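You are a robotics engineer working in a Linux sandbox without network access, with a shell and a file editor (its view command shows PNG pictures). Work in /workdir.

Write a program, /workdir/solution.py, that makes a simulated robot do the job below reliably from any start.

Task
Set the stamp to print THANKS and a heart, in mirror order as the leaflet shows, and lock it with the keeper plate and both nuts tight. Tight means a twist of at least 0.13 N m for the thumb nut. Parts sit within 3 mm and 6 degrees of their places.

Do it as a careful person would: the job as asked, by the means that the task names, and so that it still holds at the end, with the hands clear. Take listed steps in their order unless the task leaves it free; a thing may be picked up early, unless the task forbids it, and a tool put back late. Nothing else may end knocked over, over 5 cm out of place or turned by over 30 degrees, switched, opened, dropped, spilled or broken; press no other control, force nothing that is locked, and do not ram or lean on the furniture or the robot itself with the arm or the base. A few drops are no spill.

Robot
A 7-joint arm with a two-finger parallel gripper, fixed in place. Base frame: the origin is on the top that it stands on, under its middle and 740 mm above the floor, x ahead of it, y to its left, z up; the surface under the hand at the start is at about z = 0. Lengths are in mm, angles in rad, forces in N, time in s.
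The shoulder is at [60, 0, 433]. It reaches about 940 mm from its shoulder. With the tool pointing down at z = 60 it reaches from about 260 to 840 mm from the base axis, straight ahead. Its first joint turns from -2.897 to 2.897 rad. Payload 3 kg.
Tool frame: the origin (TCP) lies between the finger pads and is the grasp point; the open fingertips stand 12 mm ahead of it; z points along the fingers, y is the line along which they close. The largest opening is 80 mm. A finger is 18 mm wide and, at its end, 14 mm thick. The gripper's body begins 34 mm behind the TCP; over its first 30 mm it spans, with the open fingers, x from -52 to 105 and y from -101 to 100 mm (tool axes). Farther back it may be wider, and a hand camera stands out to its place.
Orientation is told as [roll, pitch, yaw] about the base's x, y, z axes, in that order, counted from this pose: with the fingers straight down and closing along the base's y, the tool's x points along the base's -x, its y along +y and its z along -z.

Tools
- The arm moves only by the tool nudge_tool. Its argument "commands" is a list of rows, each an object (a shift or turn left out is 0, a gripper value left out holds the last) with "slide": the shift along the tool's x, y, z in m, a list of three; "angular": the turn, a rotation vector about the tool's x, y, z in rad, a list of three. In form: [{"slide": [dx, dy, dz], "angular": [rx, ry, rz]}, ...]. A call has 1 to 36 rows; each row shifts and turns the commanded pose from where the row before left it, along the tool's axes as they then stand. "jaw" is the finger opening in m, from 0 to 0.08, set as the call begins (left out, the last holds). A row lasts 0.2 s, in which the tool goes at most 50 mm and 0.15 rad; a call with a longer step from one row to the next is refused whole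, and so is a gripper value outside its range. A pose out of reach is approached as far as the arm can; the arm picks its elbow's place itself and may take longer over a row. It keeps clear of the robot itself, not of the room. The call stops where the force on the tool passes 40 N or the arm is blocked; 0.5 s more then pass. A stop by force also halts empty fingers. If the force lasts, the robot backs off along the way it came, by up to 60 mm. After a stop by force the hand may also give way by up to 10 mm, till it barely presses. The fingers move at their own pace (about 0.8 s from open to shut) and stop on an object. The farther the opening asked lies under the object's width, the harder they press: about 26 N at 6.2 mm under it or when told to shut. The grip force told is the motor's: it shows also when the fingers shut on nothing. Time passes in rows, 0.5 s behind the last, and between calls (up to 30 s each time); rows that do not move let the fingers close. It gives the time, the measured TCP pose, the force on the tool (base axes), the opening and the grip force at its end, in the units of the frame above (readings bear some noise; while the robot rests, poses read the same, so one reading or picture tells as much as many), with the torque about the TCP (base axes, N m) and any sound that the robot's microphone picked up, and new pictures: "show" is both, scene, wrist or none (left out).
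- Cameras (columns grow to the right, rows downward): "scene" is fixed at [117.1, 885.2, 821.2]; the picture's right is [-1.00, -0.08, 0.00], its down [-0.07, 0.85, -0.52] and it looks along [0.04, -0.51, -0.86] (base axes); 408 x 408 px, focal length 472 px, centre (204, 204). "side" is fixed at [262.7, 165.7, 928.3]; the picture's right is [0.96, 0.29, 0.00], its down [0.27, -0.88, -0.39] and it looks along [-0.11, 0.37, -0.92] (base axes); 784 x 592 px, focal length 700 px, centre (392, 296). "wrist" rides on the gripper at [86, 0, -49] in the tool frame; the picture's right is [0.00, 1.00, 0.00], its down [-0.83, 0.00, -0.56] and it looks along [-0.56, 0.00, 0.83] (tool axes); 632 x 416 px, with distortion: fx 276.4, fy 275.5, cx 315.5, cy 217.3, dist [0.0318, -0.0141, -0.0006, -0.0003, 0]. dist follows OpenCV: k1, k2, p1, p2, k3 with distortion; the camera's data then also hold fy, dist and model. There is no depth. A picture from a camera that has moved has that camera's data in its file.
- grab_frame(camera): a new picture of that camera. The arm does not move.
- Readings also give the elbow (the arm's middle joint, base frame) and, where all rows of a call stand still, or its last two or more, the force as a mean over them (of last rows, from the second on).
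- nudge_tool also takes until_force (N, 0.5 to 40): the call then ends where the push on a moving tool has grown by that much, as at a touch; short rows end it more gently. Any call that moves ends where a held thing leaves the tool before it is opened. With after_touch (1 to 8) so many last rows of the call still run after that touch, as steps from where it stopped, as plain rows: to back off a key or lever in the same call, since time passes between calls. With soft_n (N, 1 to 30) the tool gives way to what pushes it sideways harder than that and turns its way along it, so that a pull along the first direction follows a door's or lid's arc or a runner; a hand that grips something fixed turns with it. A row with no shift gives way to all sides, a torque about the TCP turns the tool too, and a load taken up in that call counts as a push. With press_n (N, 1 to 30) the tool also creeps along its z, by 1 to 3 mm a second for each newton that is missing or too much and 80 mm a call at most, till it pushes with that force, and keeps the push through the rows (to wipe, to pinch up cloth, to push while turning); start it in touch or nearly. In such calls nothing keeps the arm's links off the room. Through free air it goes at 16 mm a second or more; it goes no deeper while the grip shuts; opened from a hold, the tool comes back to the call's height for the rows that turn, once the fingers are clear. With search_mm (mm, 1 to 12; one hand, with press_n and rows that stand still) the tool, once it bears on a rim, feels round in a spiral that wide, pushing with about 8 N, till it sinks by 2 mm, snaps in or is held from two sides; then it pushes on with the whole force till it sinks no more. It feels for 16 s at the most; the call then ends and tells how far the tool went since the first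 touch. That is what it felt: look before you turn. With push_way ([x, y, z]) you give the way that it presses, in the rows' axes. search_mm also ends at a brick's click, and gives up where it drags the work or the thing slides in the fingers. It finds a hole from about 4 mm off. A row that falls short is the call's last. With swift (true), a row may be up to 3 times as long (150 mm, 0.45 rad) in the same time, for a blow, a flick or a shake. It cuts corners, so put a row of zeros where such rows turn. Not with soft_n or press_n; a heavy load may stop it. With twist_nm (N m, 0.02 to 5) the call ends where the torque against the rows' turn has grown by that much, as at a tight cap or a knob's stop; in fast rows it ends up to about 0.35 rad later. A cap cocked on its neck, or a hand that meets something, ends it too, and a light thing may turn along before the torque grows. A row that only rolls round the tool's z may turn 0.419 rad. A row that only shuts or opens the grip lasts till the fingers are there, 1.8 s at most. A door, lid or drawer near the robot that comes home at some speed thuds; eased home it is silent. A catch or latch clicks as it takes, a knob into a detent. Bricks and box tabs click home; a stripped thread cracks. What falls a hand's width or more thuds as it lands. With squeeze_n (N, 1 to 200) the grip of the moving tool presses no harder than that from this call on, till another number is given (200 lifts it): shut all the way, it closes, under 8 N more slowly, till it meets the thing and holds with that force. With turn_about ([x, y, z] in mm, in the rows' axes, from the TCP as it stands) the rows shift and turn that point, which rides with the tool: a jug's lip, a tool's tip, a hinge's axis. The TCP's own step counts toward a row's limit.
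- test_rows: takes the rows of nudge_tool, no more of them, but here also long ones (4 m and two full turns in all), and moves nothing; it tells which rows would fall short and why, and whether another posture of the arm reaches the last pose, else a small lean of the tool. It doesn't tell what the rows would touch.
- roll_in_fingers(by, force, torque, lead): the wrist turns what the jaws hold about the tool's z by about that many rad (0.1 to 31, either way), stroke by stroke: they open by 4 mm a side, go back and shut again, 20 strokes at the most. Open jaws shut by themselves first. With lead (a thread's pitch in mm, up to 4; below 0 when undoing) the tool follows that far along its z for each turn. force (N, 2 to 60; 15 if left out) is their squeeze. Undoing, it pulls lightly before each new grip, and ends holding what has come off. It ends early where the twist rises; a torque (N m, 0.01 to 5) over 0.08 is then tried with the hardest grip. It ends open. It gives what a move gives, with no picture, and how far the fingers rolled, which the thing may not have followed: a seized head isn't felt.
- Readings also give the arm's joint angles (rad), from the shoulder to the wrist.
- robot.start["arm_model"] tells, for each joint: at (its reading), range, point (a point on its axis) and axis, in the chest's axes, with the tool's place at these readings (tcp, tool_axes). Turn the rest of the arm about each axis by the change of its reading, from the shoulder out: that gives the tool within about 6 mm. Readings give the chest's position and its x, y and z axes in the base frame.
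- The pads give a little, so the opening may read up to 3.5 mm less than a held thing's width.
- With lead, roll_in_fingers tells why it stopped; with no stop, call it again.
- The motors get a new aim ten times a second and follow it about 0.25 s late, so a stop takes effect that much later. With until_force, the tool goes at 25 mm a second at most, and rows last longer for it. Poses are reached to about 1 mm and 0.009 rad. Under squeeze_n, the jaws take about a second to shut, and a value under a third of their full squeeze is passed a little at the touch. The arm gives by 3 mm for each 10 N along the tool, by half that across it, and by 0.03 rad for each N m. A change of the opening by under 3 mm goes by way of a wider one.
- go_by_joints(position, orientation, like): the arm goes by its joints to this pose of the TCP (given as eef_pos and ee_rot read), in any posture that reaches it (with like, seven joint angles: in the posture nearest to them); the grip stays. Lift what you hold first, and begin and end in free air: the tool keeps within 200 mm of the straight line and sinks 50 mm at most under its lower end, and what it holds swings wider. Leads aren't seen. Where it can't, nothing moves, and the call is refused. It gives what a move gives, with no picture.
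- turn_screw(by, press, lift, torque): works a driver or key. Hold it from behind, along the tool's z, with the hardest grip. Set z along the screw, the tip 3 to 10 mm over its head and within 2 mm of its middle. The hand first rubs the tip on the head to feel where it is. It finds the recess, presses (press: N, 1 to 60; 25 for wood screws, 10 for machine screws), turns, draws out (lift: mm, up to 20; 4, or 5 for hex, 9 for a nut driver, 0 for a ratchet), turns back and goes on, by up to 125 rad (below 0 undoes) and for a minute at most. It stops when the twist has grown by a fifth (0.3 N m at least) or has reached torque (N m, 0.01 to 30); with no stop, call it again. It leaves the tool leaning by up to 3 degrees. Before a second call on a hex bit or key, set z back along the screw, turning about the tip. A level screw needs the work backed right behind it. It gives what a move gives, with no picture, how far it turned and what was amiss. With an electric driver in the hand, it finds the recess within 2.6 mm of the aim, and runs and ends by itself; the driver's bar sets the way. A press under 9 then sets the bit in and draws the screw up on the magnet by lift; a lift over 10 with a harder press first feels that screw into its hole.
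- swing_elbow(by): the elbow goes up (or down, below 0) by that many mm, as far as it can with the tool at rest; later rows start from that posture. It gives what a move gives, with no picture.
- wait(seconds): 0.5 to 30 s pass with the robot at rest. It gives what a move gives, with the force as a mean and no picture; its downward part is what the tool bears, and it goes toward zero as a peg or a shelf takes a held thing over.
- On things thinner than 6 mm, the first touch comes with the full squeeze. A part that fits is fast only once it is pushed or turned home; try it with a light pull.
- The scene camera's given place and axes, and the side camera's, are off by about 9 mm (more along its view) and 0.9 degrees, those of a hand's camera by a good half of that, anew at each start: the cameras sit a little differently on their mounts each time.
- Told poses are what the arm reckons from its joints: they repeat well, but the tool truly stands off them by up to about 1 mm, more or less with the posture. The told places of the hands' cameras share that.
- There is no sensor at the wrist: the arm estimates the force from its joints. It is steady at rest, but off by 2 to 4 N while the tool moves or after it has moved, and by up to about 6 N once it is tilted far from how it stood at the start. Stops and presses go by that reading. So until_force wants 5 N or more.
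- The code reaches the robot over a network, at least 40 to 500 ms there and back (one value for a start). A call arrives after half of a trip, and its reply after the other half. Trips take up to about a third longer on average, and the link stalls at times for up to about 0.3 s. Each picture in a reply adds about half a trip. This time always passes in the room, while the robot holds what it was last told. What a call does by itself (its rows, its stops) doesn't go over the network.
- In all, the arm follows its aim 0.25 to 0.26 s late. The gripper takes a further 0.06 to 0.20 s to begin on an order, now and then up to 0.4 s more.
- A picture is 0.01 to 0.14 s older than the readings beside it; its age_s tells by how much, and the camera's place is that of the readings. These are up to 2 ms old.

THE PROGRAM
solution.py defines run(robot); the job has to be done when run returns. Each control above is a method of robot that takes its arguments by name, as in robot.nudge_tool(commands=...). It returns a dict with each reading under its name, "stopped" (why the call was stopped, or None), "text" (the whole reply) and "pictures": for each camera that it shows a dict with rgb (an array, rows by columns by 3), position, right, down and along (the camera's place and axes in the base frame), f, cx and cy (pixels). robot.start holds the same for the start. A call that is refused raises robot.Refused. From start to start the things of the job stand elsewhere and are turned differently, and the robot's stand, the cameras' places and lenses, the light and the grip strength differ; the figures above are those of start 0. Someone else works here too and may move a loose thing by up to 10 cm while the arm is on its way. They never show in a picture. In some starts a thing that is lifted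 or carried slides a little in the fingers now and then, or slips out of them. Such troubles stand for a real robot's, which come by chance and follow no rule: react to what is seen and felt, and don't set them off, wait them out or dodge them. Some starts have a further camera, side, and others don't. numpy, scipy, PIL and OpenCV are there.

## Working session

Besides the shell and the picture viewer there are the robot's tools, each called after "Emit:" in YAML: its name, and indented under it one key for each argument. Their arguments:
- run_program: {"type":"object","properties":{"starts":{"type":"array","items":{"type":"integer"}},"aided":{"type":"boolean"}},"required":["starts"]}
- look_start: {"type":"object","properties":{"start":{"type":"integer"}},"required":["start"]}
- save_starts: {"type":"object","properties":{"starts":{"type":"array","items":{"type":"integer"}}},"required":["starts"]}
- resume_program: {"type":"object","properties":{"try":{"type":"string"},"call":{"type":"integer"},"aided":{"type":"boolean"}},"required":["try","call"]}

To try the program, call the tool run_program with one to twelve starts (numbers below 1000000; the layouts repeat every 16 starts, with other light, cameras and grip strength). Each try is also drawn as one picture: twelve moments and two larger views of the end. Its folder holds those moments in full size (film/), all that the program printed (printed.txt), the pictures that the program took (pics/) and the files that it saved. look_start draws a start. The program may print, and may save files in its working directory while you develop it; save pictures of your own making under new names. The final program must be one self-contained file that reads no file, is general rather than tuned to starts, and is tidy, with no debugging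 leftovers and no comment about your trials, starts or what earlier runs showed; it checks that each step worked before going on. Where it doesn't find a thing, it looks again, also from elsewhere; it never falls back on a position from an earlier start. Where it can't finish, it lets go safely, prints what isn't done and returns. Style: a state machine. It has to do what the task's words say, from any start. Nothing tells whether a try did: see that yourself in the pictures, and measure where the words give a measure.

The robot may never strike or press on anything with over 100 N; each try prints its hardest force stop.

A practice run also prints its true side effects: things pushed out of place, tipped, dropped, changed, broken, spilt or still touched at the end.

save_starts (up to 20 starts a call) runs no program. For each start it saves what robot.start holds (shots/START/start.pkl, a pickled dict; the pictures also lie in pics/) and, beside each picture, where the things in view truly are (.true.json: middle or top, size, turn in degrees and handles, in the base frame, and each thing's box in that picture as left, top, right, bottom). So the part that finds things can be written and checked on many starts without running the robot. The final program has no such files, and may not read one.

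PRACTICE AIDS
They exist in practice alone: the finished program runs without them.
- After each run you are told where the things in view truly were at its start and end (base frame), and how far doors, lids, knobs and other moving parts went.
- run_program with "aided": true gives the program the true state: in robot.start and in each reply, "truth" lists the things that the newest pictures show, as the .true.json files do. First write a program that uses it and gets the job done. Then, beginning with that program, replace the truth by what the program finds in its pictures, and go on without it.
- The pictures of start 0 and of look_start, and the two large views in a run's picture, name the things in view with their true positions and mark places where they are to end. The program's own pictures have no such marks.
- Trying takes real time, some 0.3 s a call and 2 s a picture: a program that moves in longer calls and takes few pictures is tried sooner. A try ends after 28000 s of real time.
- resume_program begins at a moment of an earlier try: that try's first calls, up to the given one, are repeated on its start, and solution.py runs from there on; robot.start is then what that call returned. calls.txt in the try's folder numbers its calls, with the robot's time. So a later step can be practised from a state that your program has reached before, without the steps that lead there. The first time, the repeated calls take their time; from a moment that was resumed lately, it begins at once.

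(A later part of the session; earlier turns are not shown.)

View /tmp/a.png

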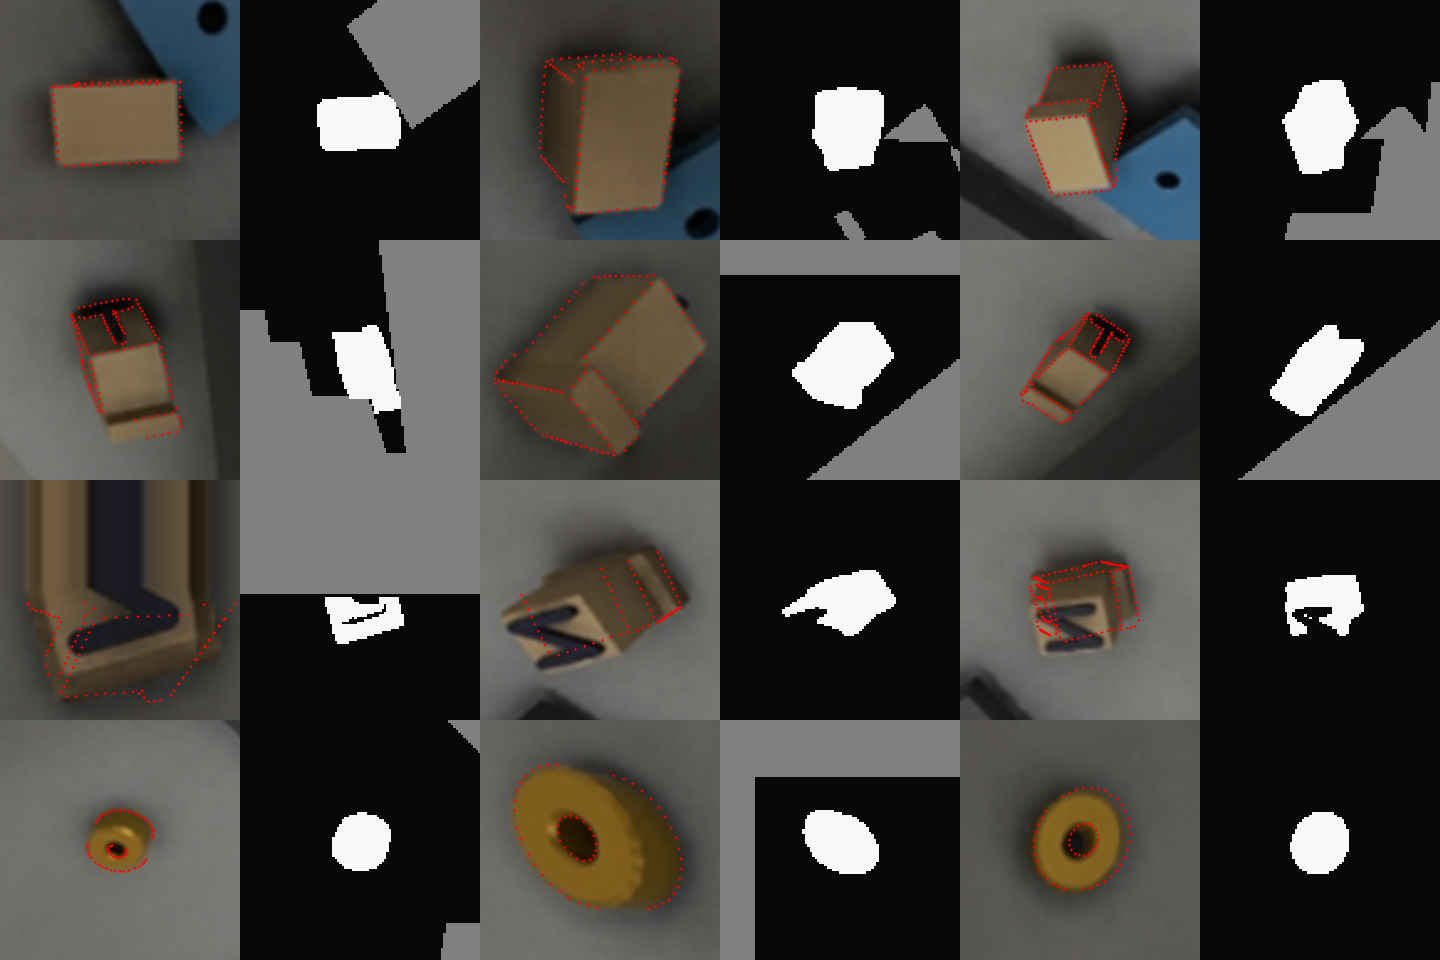

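```bash
cd /workdir; wc -l dev/src/*.py dev/hook.py; cat dev/mk.sh; cat dev/hook.py; cat dev/src/p1.py
```

```text
  310 dev/src/p1.py
  497 dev/src/p2.py
  197 dev/src/p3.py
  754 dev/src/p4.py
   71 dev/hook.py
 1829 total
#!/bin/bash
# mk.sh: dev build; mk.sh final: no debug lines; mk.sh resume RUN CALL [experiment.py]: dev build that starts from a snapshot
cd /workdir
if [ "$1" = final ]; then cat dev/src/p?.py | grep -v '^\s*dbg(' > solution.py
else cat dev/src/p?.py dev/hook.py > solution.py; fi
if [ "$1" = resume ]; then python3 - "$2" "$3" "$4" <<'PY'
import sys,glob,pickle,zlib,base64
d=glob.glob(f'/workdir/runs/{sys.argv[1]}*')[0]
snap=[s for s in pickle.load(open(d+'/snaps.pkl','rb')) if s['call']<=int(sys.argv[2])][-1]
if snap['call']!=int(sys.argv[2]): snap['call']=int(sys.argv[2]); snap['aim']=None
snap['camera'].pop('maps',None)
s=open('/workdir/solution.py').read().replace('#RESUME#','RESUME = '+repr(base64.b64encode(zlib.compress(pickle.dumps(snap)))))
if sys.argv[3]: s+='\n'+open(sys.argv[3]).read()
open('/workdir/solution.py','w').write(s); print('resume',d,snap['call'],snap['state'])
PY
fi
python3 -m py_compile solution.py && wc -l solution.py


# ---- development hook ----
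import pickle as _pickle, time as _time, traceback as _tb, os as _os, json as _json, io as _io
class _Logged:
    def __init__(s, robot):
        s._r = robot; s.Refused = robot.Refused; s.start = robot.start; s.log = []; s.base = 0; s._add('start', {}, robot.start)
    def _add(s, name, kw, reply):
        r = dict(reply)
        if r.get('pictures'):
            r['pictures'] = {c: {**p, 'rgb': cv2.imencode('.png', p['rgb'])[1]} for c, p in r['pictures'].items() if c == 'wrist'}
        s.log.append((name, kw, r))
    def __getattr__(s, name):
        f = getattr(s._r, name)
        def call(**kw):
            try: reply = f(**kw)
            except s.Refused as e:
                s.log.append((name, kw, str(e))); raise
            s._add(name, kw, reply); return reply
        return call
_LOG = _JOB = None
_SNAPS = []
def _plain(x):
    if isinstance(x, (Thing, Grip)): return {'__c': type(x).__name__, 'id': id(x), 'd': _plain(vars(x))}
    if isinstance(x, Grid): return {'__c': 'Grid', 'id': id(x), 'd': dict(vars(x))}
    if isinstance(x, dict): return {k: _plain(v) for k, v in x.items()}
    if isinstance(x, (list, tuple)): return type(x)(_plain(v) for v in x)
    if isinstance(x, np.ndarray): return x.copy() if x.size < 1000 else x
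    if isinstance(x, set): return set(x)
    return x
def _revive(x, seen):
    if isinstance(x, dict) and '__c' in x:
        if x['id'] not in seen:
            o = seen[x['id']] = object.__new__(globals()[x['__c']]); o.__dict__.update(_revive(x['d'], seen))
        return seen[x['id']]
    if isinstance(x, dict) and type(x) is dict: return {k: _revive(v, seen) for k, v in x.items()}
    if isinstance(x, (list, tuple)): return type(x)(_revive(v, seen) for v in x)
    return x
def _snapshot(job, state):
    return dict(call=_LOG.base + len(_LOG.log) - 1, state=state, aim=job.arm.aim.copy(), camera=_plain(vars(job.camera)), room=_plain(vars(job.room)),
                job=_plain({k: v for k, v in vars(job).items() if k not in ('robot', 'arm', 'room', 'camera', 'pairs')}))
def _restore(job, snap):
    seen = {}
    vars(job.camera).update(snap['camera']); vars(job.room).update(_revive(snap['room'], seen)); vars(job).update(_revive(snap['job'], seen))
    if snap['aim'] is not None: job.arm.aim = snap['aim']
def dbg(*a):
    if _LOG is None: print(*[np.round(x, 2) if isinstance(x, (np.ndarray, float, np.floating)) else x for x in a]); return
    if a[0] == 'STATE': _SNAPS.append(_snapshot(_JOB, a[1]))
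    with open('dbg.txt', 'a') as f:
        print(f'[{_LOG.base + len(_LOG.log)-1}]', *[np.round(x, 2) if isinstance(x, (np.ndarray, float, np.floating)) else x for x in a], file=f)
RESUME = None
#RESUME#
def run(robot):
    global _LOG, _JOB
    np.set_printoptions(precision=2, suppress=True, linewidth=200)
    _LOG = _Logged(robot)
    try:
        if RESUME is None:
            _JOB = Job(_LOG); _JOB.run()
        else:
            import base64, zlib
            snap = _pickle.loads(zlib.decompress(base64.b64decode(RESUME)))
            _LOG.base = snap['call']
            Camera.__init__ = lambda s, reading: None
            _JOB = Job(_LOG); _restore(_JOB, snap)
            vars(_JOB.camera)['maps'] = cv2.initUndistortRectifyMap(_JOB.camera.lens, np.array([0.0318, -0.0141, -0.0006, -0.0003, 0]), None, _JOB.camera.lens, _JOB.camera.size, cv2.CV_32FC1)
            if 'experiment' in globals(): experiment(_JOB)
            else: _JOB.run(State[snap['state']])
    except Exception: dbg(_tb.format_exc()); raise
    finally:
        _pickle.dump(_LOG.log, open('log.pkl', 'wb')); _pickle.dump(_SNAPS, open('snaps.pkl', 'wb'))
"""Set a stamp to print THANKS and a heart, and lock it with its keeper plate and thumb nuts.

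Lengths are in mm, angles in rad. A *pose* is a 4 x 4 rigid transform. A *stance* is a tool pose
written as [x, y, z, roll, pitch, yaw], with the yaw unwrapped into the range of the last joint.
"""
import itertools
from dataclasses import dataclass, field
from enum import Enum, auto

import cv2
import numpy as np
from numpy.linalg import inv, norm
from scipy.optimize import least_squares
from scipy.spatial.transform import Rotation

# ---------------------------------------------------------------------------------------------
# Geometry
# ---------------------------------------------------------------------------------------------

X, Y, Z = np.eye(3)
FINGERS_DOWN = np.diag([-1.0, 1.0, -1.0])
FLIP = np.diag([-1.0, -1.0, 1.0, 1.0])                # half a turn about z


def rigid(shift=(0, 0, 0), turn=(0, 0, 0)):
    pose = np.eye(4)
    pose[:3, :3] = cv2.Rodrigues(np.array(turn, float))[0]
    pose[:3, 3] = shift
    return pose


def upright(x, y, z, yaw):
    return rigid((x, y, z), yaw * Z)


def twist_of(pose):
    """The shift and the rotation vector of a pose, as six numbers."""
    return np.r_[pose[:3, 3], Rotation.from_matrix(pose[:3, :3]).as_rotvec()]


def yaw_of(pose):
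    return np.arctan2(pose[1, 0], pose[0, 0])


def tilt_of(pose):
    return np.arccos(np.clip(pose[2, 2], -1, 1))


def apply(pose, points):
    return np.asarray(points) @ pose[:3, :3].T + pose[:3, 3]


def wrap(angle):
    return (angle + np.pi) % (2 * np.pi) - np.pi


def heading(yaw):
    return np.array([np.cos(yaw), np.sin(yaw), 0.0])


def pose_of(stance):
    pose = rigid(stance[:3])
    pose[:3, :3] = Rotation.from_euler('xyz', stance[3:]).as_matrix() @ FINGERS_DOWN
    return pose


def box(xs, ys, zs):
    """A box as its lowest and its highest corner."""
    return np.sort(np.array([xs, ys, zs], float), axis=1).T


def slab(half_x, half_y, z0, z1, x=0.0, y=0.0):
    return box((x - half_x, x + half_x), (y - half_y, y + half_y), (z0, z1))


def box_points(corners, spacing):
    """Points along the twelve edges of a box."""
    ticks = [np.linspace(a, b, int(np.ceil((b - a) / spacing)) + 1) for a, b in corners.T]
    grid = np.stack(np.meshgrid(*ticks), -1).reshape(-1, 3)
    return grid[((grid == corners[0]) | (grid == corners[1])).sum(1) >= 2]


def solid(pose, corners):
    """A posed box as a convex solid: one row (normal, offset) for each face."""
    faces = np.r_[np.c_[np.eye(3), -corners[1]], np.c_[-np.eye(3), corners[0]]]
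    return faces @ inv(pose)


def distance(points, solids):
    """For each point, a lower bound on its distance from the solids; negative inside one."""
    if not len(solids):
        return np.full(len(points), np.inf)
    faces = np.asarray(solids)
    return (faces[..., :3] @ points.T + faces[..., 3:]).max(1).min(0)


def hidden(points, eye, solids, grow=0.0):
    """Which points have a solid between them and the eye."""
    out = np.zeros(len(points), bool)
    for faces in solids:
        at_eye = (faces[:, :3] @ eye + faces[:, 3] - grow)[:, None]
        slope = faces[:, :3] @ (points - eye).T
        cross = -at_eye / np.where(np.abs(slope) < 1e-9, 1e-9, slope)
        enter = np.where(slope <= -1e-9, cross, 0).max(0, initial=0)
        leave = np.where(slope > -1e-9, cross, 1).min(0, initial=1)
        out |= enter < leave
    return out


# ---------------------------------------------------------------------------------------------
# The parts. Each has its origin in the middle of its underside.
# ---------------------------------------------------------------------------------------------

FRAME_TOP, POCKET_FLOOR, POCKET_END, POCKET_SIDE = 14.0, 8.0, 64.4, 15.6
STUD_X, STUD_TOP = 100.0, 28.5
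PLATE_THICK, REST_TOP = 5.0, 12.0
BLOCK_LONG, BLOCK_FACE, BLOCK_TOP, GLYPH_LEVEL = 18.0, 23.4, 25.0, 24.0
NUT_HIGH = 11.0
LEAFLET_WIDTH, LEAFLET_LEAN = 420.0, np.radians(30)

STROKES = {
    'T': [[(-5.7, 7.2), (5.7, 7.2)], [(0, 7.2), (0, -7.2)]],
    'H': [[(-5.4, -7.2), (-5.4, 7.2)], [(5.4, -7.2), (5.4, 7.2)], [(-5.4, 0), (5.4, 0)]],
    'A': [[(-5.4, -7.2), (0, 7.2), (5.4, -7.2)], [(-3.6, -3), (3.6, -3)]],
    'N': [[(-5.4, 7.2), (-5.4, -7.2), (5.4, 7.2), (5.4, -7.2)]],
    'K': [[(5.4, -7.2), (5.4, 7.2)], [(-5, 7.2), (5.4, -1.2)], [(1.5, 1.5), (-5.4, -7.2)]],
    'S': [[(-5.2, 5.2), (-2.5, 7.2), (2.5, 7.2), (5.3, 5), (5, 1.7), (-5, -1.7), (-5.3, -5),
           (-2.5, -7.2), (2.5, -7.2), (5.2, -5.2)]],
}
GLYPHS = (*STROKES, 'heart')          # in the order of setting, from the frame's +x end
SAME_UPSIDE_DOWN = ('H', 'N', 'S')
INK_SCALE, INK_MIDDLE = 10, 160       # pixels per mm, and the middle, of a drawn glyph


def draw_glyph(name):
    ink = np.zeros((2 * INK_MIDDLE + 1,) * 2, np.uint8)

    def pixels(points):
        return np.round(np.array(points) * INK_SCALE + INK_MIDDLE).astype(np.int32)

    if name == 'heart':
        for lobe in pixels([(-3.3, 2.8), (3.3, 2.8)]):
            cv2.circle(ink, lobe.tolist(), round(4.1 * INK_SCALE), 255, -1)
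        cv2.fillConvexPoly(ink, pixels([(-6.4, 0.1), (0, 3), (6.4, 0.1), (0, -7.4)]), 255)
    else:
        cv2.polylines(ink, [pixels(line) for line in STROKES[name]], False, 255, 3 * INK_SCALE)
    return ink


def edges(points, along, first, second):
    """Edge samples: point, direction, and two normals that must both face the camera."""
    return np.stack(np.broadcast_arrays(points, along, first, second), 1).astype(float)


def rectangle(half_x, half_y, z, spacing):
    """Points on a level rectangle, and the outward normal at each."""
    points, normals = [], []
    for out, reach, span in ((X, half_x, half_y), (Y, half_y, half_x)):
        count = int(np.ceil(2 * span / spacing))
        ticks = np.linspace(-span + 1.5, span - 1.5, count)[:, None] * np.cross(Z, out)
        for side in (1, -1):
            points.append(side * reach * out + ticks + z * Z)
            normals.append(np.tile(side * out, (count, 1)))
    return np.vstack(points), np.vstack(normals)


def circle(radius, z, count, x=0.0):
    normals = np.array([heading(a) for a in np.arange(count) * 2 * np.pi / count])
    return radius * normals + (x, 0, z), normals


def step_edges(outline, drop, inward=False):
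    """The rim of a wall that falls from an outline, and the wall's foot."""
    points, normals = outline
    wall = -normals if inward else normals
    along = np.cross(Z, normals)
    return np.vstack([edges(points, along, Z, -wall), edges(points, along, Z, wall),
                      edges(points - drop * Z, along, wall, wall)])


def box_edges(corners, spacing):
    """The twelve edges of a box, each as a crease and as an outline seen from either face."""
    out = []
    for a, b in itertools.combinations(range(3), 2):
        c = 3 - a - b
        low, high = corners[:, c]
        ticks = np.linspace(low + 1.5, high - 1.5, int(np.ceil((high - low) / spacing)))
        for i, j in itertools.product((0, 1), repeat=2):
            points = np.zeros((len(ticks), 3))
            points[:, a], points[:, b], points[:, c] = corners[i, a], corners[j, b], ticks
            first, second = (2 * i - 1) * np.eye(3)[a], (2 * j - 1) * np.eye(3)[b]
            for s, t in ((1, -1), (-1, 1), (1, 1)):
                out.append(edges(points, np.eye(3)[c], s * first, t * second))
    return np.vstack(out)


@dataclass(eq=False)
class Shape:
    edges: np.ndarray
    boxes: list                        # the room that it takes
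    opaque: list                       # boxes that hide its own edges
    hulls: tuple = ()                  # the corners of the convex pieces that make its silhouette


def frame_shape():
    lines = [step_edges(rectangle(120, 34, FRAME_TOP, 6), FRAME_TOP),
             step_edges(rectangle(POCKET_END, POCKET_SIDE, FRAME_TOP, 5),
                        FRAME_TOP - POCKET_FLOOR, inward=True)]
    studs = [slab(3, 3, FRAME_TOP, STUD_TOP, x) for x in (STUD_X, -STUD_X)]
    return Shape(np.vstack(lines), [slab(120, 34, 0, FRAME_TOP), *studs], studs)


def plate_shape():
    lines = [step_edges(rectangle(116, 22, PLATE_THICK, 6), PLATE_THICK),
             step_edges(rectangle(64.7, 11.8, PLATE_THICK, 5), PLATE_THICK, inward=True)]
    for x in (STUD_X, -STUD_X):
        points, normals = circle(3.6, PLATE_THICK, 10, x)
        lines.append(edges(points, np.cross(Z, normals), Z, Z))
    bars = [slab(116, 5.1, 0, PLATE_THICK, y=y) for y in (16.9, -16.9)]
    ends = [slab(25.6, 22, 0, PLATE_THICK, x) for x in (90.4, -90.4)]
    return Shape(np.vstack(lines), bars + ends, bars + ends)


def block_shape(name):
    boxes = [slab(8.8, 10.85, 0.2, BLOCK_FACE - 0.15), slab(8.8, 14.85, 0.2, 5.8)]
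    lines = np.vstack([box_edges(corners, 2.0) for corners in boxes])
    points, along, first, second = lines.transpose(1, 0, 2)
    far_rim = (points[:, 2] > 23) & (second[:, 2] > 0) & ((first * points).sum(1) < 0)
    second[far_rim] -= first[far_rim]                # the glyph hides it at a low angle
    underside = (points[:, 2] < 0.3) & (along[:, 1] > 0)
    lines = [lines[(np.abs(points[:, 1]) > 11.5) | (points[:, 2] > 6.5) | underside]]
    for contour in cv2.findContours(draw_glyph(name), cv2.RETR_LIST, cv2.CHAIN_APPROX_NONE)[0]:
        ring = np.c_[(contour[:, 0] - INK_MIDDLE) / INK_SCALE, np.zeros(len(contour))]
        along = np.roll(ring, -6, 0) - np.roll(ring, 6, 0)
        ring, along = ring[::15], (along / norm(along, axis=1)[:, None])[::15]
        out = np.cross(Z, along)
        lines += [edges(ring + BLOCK_FACE * Z, along, Z, out), edges(ring + BLOCK_TOP * Z, along, Z, -out)]
    return Shape(np.vstack(lines), [slab(9, 11, 0, BLOCK_TOP), slab(9, 15, 0, 6)], boxes,
                 [box_points(corners, 99) for corners in boxes])


def nut_shape():
    """Rings round the nut, each with the slopes (outward, upward) of the faces that meet there."""
    rings = ((9.65, NUT_HIGH, (0, 1), (-1, -1)), (10.6, NUT_HIGH - 1, (1, 1), (-1, 0)),
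             (10.6, 1, (1, 0), (-1, 1)), (9.65, 0, (1, -1), (0, 1)), (3.3, NUT_HIGH - 0.9, (-1, 1), (-1, 1)))
    lines = []
    for radius, z, *faces in rings:
        points, normals = circle(radius, z, round(3 * radius + 8))
        lines.append(edges(points, np.cross(Z, normals), *(out * normals + up * Z for out, up in faces)))
    return Shape(np.vstack(lines), [slab(11, 11, 0, NUT_HIGH)], [],
                 [np.vstack([circle(10.4, z, 16)[0] for z in (0.3, NUT_HIGH - 0.3)])])


def rest_shape():
    bars = [slab(84, 7, 0, REST_TOP), slab(7, 30, 0, REST_TOP, 78), slab(7, 30, 0, REST_TOP, -78)]
    return Shape(np.zeros((0, 4, 3)), bars, [])


SHAPES = {'frame': frame_shape(), 'plate': plate_shape(), 'rest': rest_shape(), 'nut': nut_shape(),
          'lump': Shape(np.zeros((0, 4, 3)), [slab(17, 17, 0, 30)], []),
          **{name: block_shape(name) for name in GLYPHS}}


@dataclass(eq=False)
class Thing:
    name: str
    pose: np.ndarray
    scores: dict = field(default_factory=dict)     # how much it looked like each kind of part
    seen_from: float = np.inf                      # distance of the camera that gave the scores
    measured: bool = False                         # its model was fitted to a close view

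    @property
    def shape(self):
        return SHAPES[self.name]

    @property
    def place(self):
        return self.pose[:3, 3]

    @property
    def middle(self):
        return apply(self.pose, self.shape.boxes[0].mean(0))

    @property
    def solids(self):
        return [solid(self.pose, corners) for corners in self.shape.boxes]


def solids_of(things):
    return [faces for thing in things for faces in thing.solids]


def grown(solids, by):
    return [faces - (0, 0, 0, by) for faces in solids]


def leaflet_solid(pose, left, right):
    """A leaflet's stand. The pose lies on its bottom edge, with y pointing behind it."""
    faces = [(1, 0, 0, -right), (-1, 0, 0, left), (0, 1, 0, -198), (0, 0, 1, -268), (0, 0, -1, -50),
             (0, -np.cos(LEAFLET_LEAN), np.sin(LEAFLET_LEAN), 0)]
    return np.array(faces) @ inv(pose)


def finger_boxes(opening):
    """The two fingers in the tool frame: a pad, and a shank that flares toward the hand."""
    steps = ((9, 1.8, 14, -12, 12), (10, 4, 19, -12, 4), (10, 6, 28, -22, -6), (12, 12, 42, -36, -16))
    return [box((-x, x), (side * (opening / 2 + inner), side * (opening / 2 + outer)), (z0, z1))
            for side in (1, -1) for x, inner, outer, z0, z1 in steps]
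```

```bash
cd /workdir; cat dev/src/p3.py
```

```text
# ---------------------------------------------------------------------------------------------
# Moving the arm
# ---------------------------------------------------------------------------------------------

SHOULDER = np.array([60.0, 0.0, 433.0])
WRIST_REACH = 711.0
YAW_RANGE = (-1.9, 3.45)               # of the tool, counted from its azimuth
TRAVEL_LEVEL = 46.0                    # above all that lies on the table
BRISK, CARRYING, SLOW = 45.0, 24.0, 10.0           # mm for each row
STILL = {'slide': [0, 0, 0]}

HAND = np.vstack([box_points(corners, 26) for corners in (
    box((-28, 28), (-102, 102), (-105, -34)), box((-53, 0), (-30, 30), (-105, -34)),
    box((30, 110), (-24, 24), (-95, -38)))])
ROBOT_BODY = [solid(np.eye(4), box((-210, 146), (-150, 215), (70, 100))),
              solid(np.eye(4), slab(32, 32, 70, 900, -155, 172))]


class Setback(Exception):
    """A step did not work out; the job recovers and tries again."""


def azimuth(place):
    return np.arctan2(place[1] - SHOULDER[1], place[0] - SHOULDER[0])


def stance_of(pose, middle=None):
    """A tool pose as a stance, with the yaw near `middle`, or else where the last joint allows."""
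    angles = Rotation.from_matrix(pose[:3, :3] @ FINGERS_DOWN).as_euler('xyz')
    middle = azimuth(pose[:3, 3]) + np.mean(YAW_RANGE) if middle is None else middle
    return np.r_[pose[:3, 3], angles[:2], middle + wrap(angles[2] - middle)]


def raised(stance, by):
    return stance + (0, 0, by, 0, 0, 0)


def between(start, goal, step, turn):
    """Stances from after the start up to the goal, at most a step and a turn apart."""
    count = max(norm(goal[:3] - start[:3]) / step, norm(goal[3:] - start[3:]) / turn, 1e-6)
    return list(np.linspace(start, goal, int(np.ceil(count)) + 1)[1:])


def finger_points(opening):
    return np.vstack([box_points(corners, 5) for corners in finger_boxes(opening)])


class Arm:
    """Turns stances into rows for the robot, and keeps its readings."""

    def __init__(self, robot):
        self.robot = robot
        self.camera = Camera(robot.start)
        self.read(robot.start)
        self.aim = self.stance

    def read(self, reply):
        self.reply = reply
        self.pose = pose_of(np.r_[reply['eef_pos'], reply['ee_rot']])
        self.joints = np.array(reply['joint angles'])
        self.stance = stance_of(self.pose, azimuth(self.pose[:3, 3]) - self.joints[6])
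        self.opening = reply['grip_width']

    def rows(self, stances):
        poses = [pose_of(stance) for stance in (self.aim, *stances)]
        steps = [twist_of(inv(a) @ b) for a, b in zip(poses, poses[1:])]
        return [{'slide': (step[:3] / 1000).tolist(), 'angular': step[3:].tolist()} for step in steps]

    def spread(self, way, step, turn):
        return [stance for a, b in zip([self.aim, *way], way) for stance in between(a, b, step, turn)]

    def nudge(self, stances, rests=0, **options):
        """One call of the robot. Returns None, or why it ended early."""
        self.read(self.robot.nudge_tool(commands=self.rows(stances) + [STILL] * rests, **options))
        stop = self.reply['stopped'] or next((key for key in self.reply if 'out of reach' in key), None)
        self.aim = self.stance if stop else stances[-1] if stances else self.aim
        return stop

    def move(self, way, step=BRISK, look=False, turn=0.14, **options):
        """Goes through the stances of a way that should be free; returns a view if asked to."""
        stances = self.spread(way, step, turn)
        for calls_left in range((len(stances) - 1) // 34, -1, -1):
            some, stances = stances[:34], stances[34:]
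            last = {'show': 'wrist'} if look and not calls_left else {}
            stop = self.nudge(some, rests=int(not calls_left), **options, **last)
            if stop:
                raise Setback(stop)
        return View(self.camera, self.reply) if look else None

    def settle(self, goal, within=0.55):
        """Goes to a nearby stance and trims away what it stands off."""
        self.move([goal], SLOW)
        allowed = np.array([within] * 2 + [max(within, 0.7)] + [0.006] * 3)
        for _ in range(3):
            off = goal - self.stance
            if (np.abs(off) <= allowed).all():
                break
            self.move([self.aim + 0.7 * off * (np.abs(off) > allowed)], SLOW)

    def feel(self, shift, force, step=2.5):
        """Moves by a shift, but stops at a touch. Returns whether it touched."""
        stop = self.nudge(between(self.aim, self.aim + np.r_[shift, 0, 0, 0], step, 1), until_force=force)
        if stop and 'force' not in stop:
            raise Setback(stop)
        return bool(stop)

    def jaws(self, opening, **options):
        self.nudge([], rests=1, jaw=opening / 1000, **options)

    def look(self):
        self.nudge([], rests=1, show='wrist')
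        return View(self.camera, self.reply)

    def can_follow(self, way):
        try:
            verdict = self.robot.test_rows(commands=self.rows(self.spread(way, 150, 0.6)[:36]))
        except self.robot.Refused:
            return False
        return not any('fall short' in key for key in verdict)


class Room:
    """What the arm has to keep clear of."""

    def __init__(self):
        self.leaflets = []             # (pose, left end, right end)
        self.margin = 28.0
        self.table = 0.0               # its height
        self.outline = None            # of the table, as far as it was seen; walls may stand beyond

    @property
    def solids(self):
        return [leaflet_solid(*leaflet) for leaflet in self.leaflets]

    @property
    def screens(self):
        """The leaflets and the robot, a little enlarged: nothing is looked for behind these."""
        return [faces - (0, 0, 0, 6) for faces in self.solids + ROBOT_BODY]

    def slack(self, stance, front):
        """By how much a stance is clear of the leaflets, the robot and the end of its reach.
        `front` holds points of the fingers and their load, in the tool frame."""
        pose = pose_of(stance)
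        place, axis = pose[:3, 3], pose[:3, 2]
        neck = place - 207 * axis
        inward = np.cross(axis, np.cross(SHOULDER - neck, axis))
        wrist = neck + 88 * inward / norm(inward)
        hand = apply(pose, np.vstack([HAND, front]))
        links = np.array([place - 135 * axis, neck, wrist])
        turn = stance[5] - azimuth(place)
        return min(distance(hand, self.solids).min() - self.margin,
                   (distance(links, self.solids) - (48, 55, 70)).min() - self.margin,
                   distance(hand, ROBOT_BODY).min() - 4,
                   (distance(links, ROBOT_BODY) - (45, 45, 55)).min(),
                   hand[:len(HAND), 2].min() - self.table - 8,
                   WRIST_REACH - norm(wrist - SHOULDER),
                   300 * min(turn - YAW_RANGE[0], YAW_RANGE[1] - turn))

    def overhang(self, stance):
        """How far the hand reaches out over the far edges of the table."""
        if self.outline is None:
            return 0.0
        corners = apply(pose_of(stance), [(110, 0, -60), (0, 105, -60), (0, -105, -60), (-55, 0, -60)])
        return max([0.0] + [25 - cv2.pointPolygonTest(self.outline, corner[:2].tolist(), True)
                            for corner in corners if norm(corner[:2] - SHOULDER[:2]) > 520])

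    def lifted(self, stance, front):
        """The stance, raised if need be until hand and load pass over what lies on the table."""
        lowest = apply(pose_of(stance), np.vstack([HAND, front]))[:, 2].min()
        return raised(stance, max(self.table + TRAVEL_LEVEL - lowest, 0))

    def ways(self, start, goal, front):
        """Ways from the start to the goal that are free, the plainer ones first."""
        first, last = self.lifted(start, front), self.lifted(goal, front)

        def drawn_in(stance, radius):
            return np.r_[SHOULDER[:2] + radius * heading(azimuth(stance))[:2], stance[2], 0, 0, stance[5]]

        def turned(stance, like):
            return np.r_[stance[:3], like[3:]]

        for level in (0, 120, 200, 310, 360):
            a, b = (raised(stance, max(level - stance[2], 0)) for stance in (first, last))
            middles = [[], [turned(b, a)], [turned(a, b)]]
            for radius in (460, 380, 560):
                half = drawn_in((a + b) / 2, radius)
                middles += [[half], [drawn_in(a, radius), drawn_in(b, radius)], [turned(half, a), turned(half, b)]]
            for middle in middles:
                way = [first if level < 300 else a, *[self.lifted(s, front) for s in middle],
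                       last if level < 300 else b]
                for way in ([a, *way[1:-1], b], way)[:1 + (0 < level < 300)]:
                    steps = [s for p, q in zip(way, way[1:]) for s in between(p, q, 20, 0.15)]
                    floor = min(self.slack(way[0], front), self.slack(way[-1], front), 0) - 1
                    if all(self.slack(s, front) > floor and self.lifted(s, front)[2] < s[2] + 6 for s in steps[::-1]):
                        yield [*way, goal]
```

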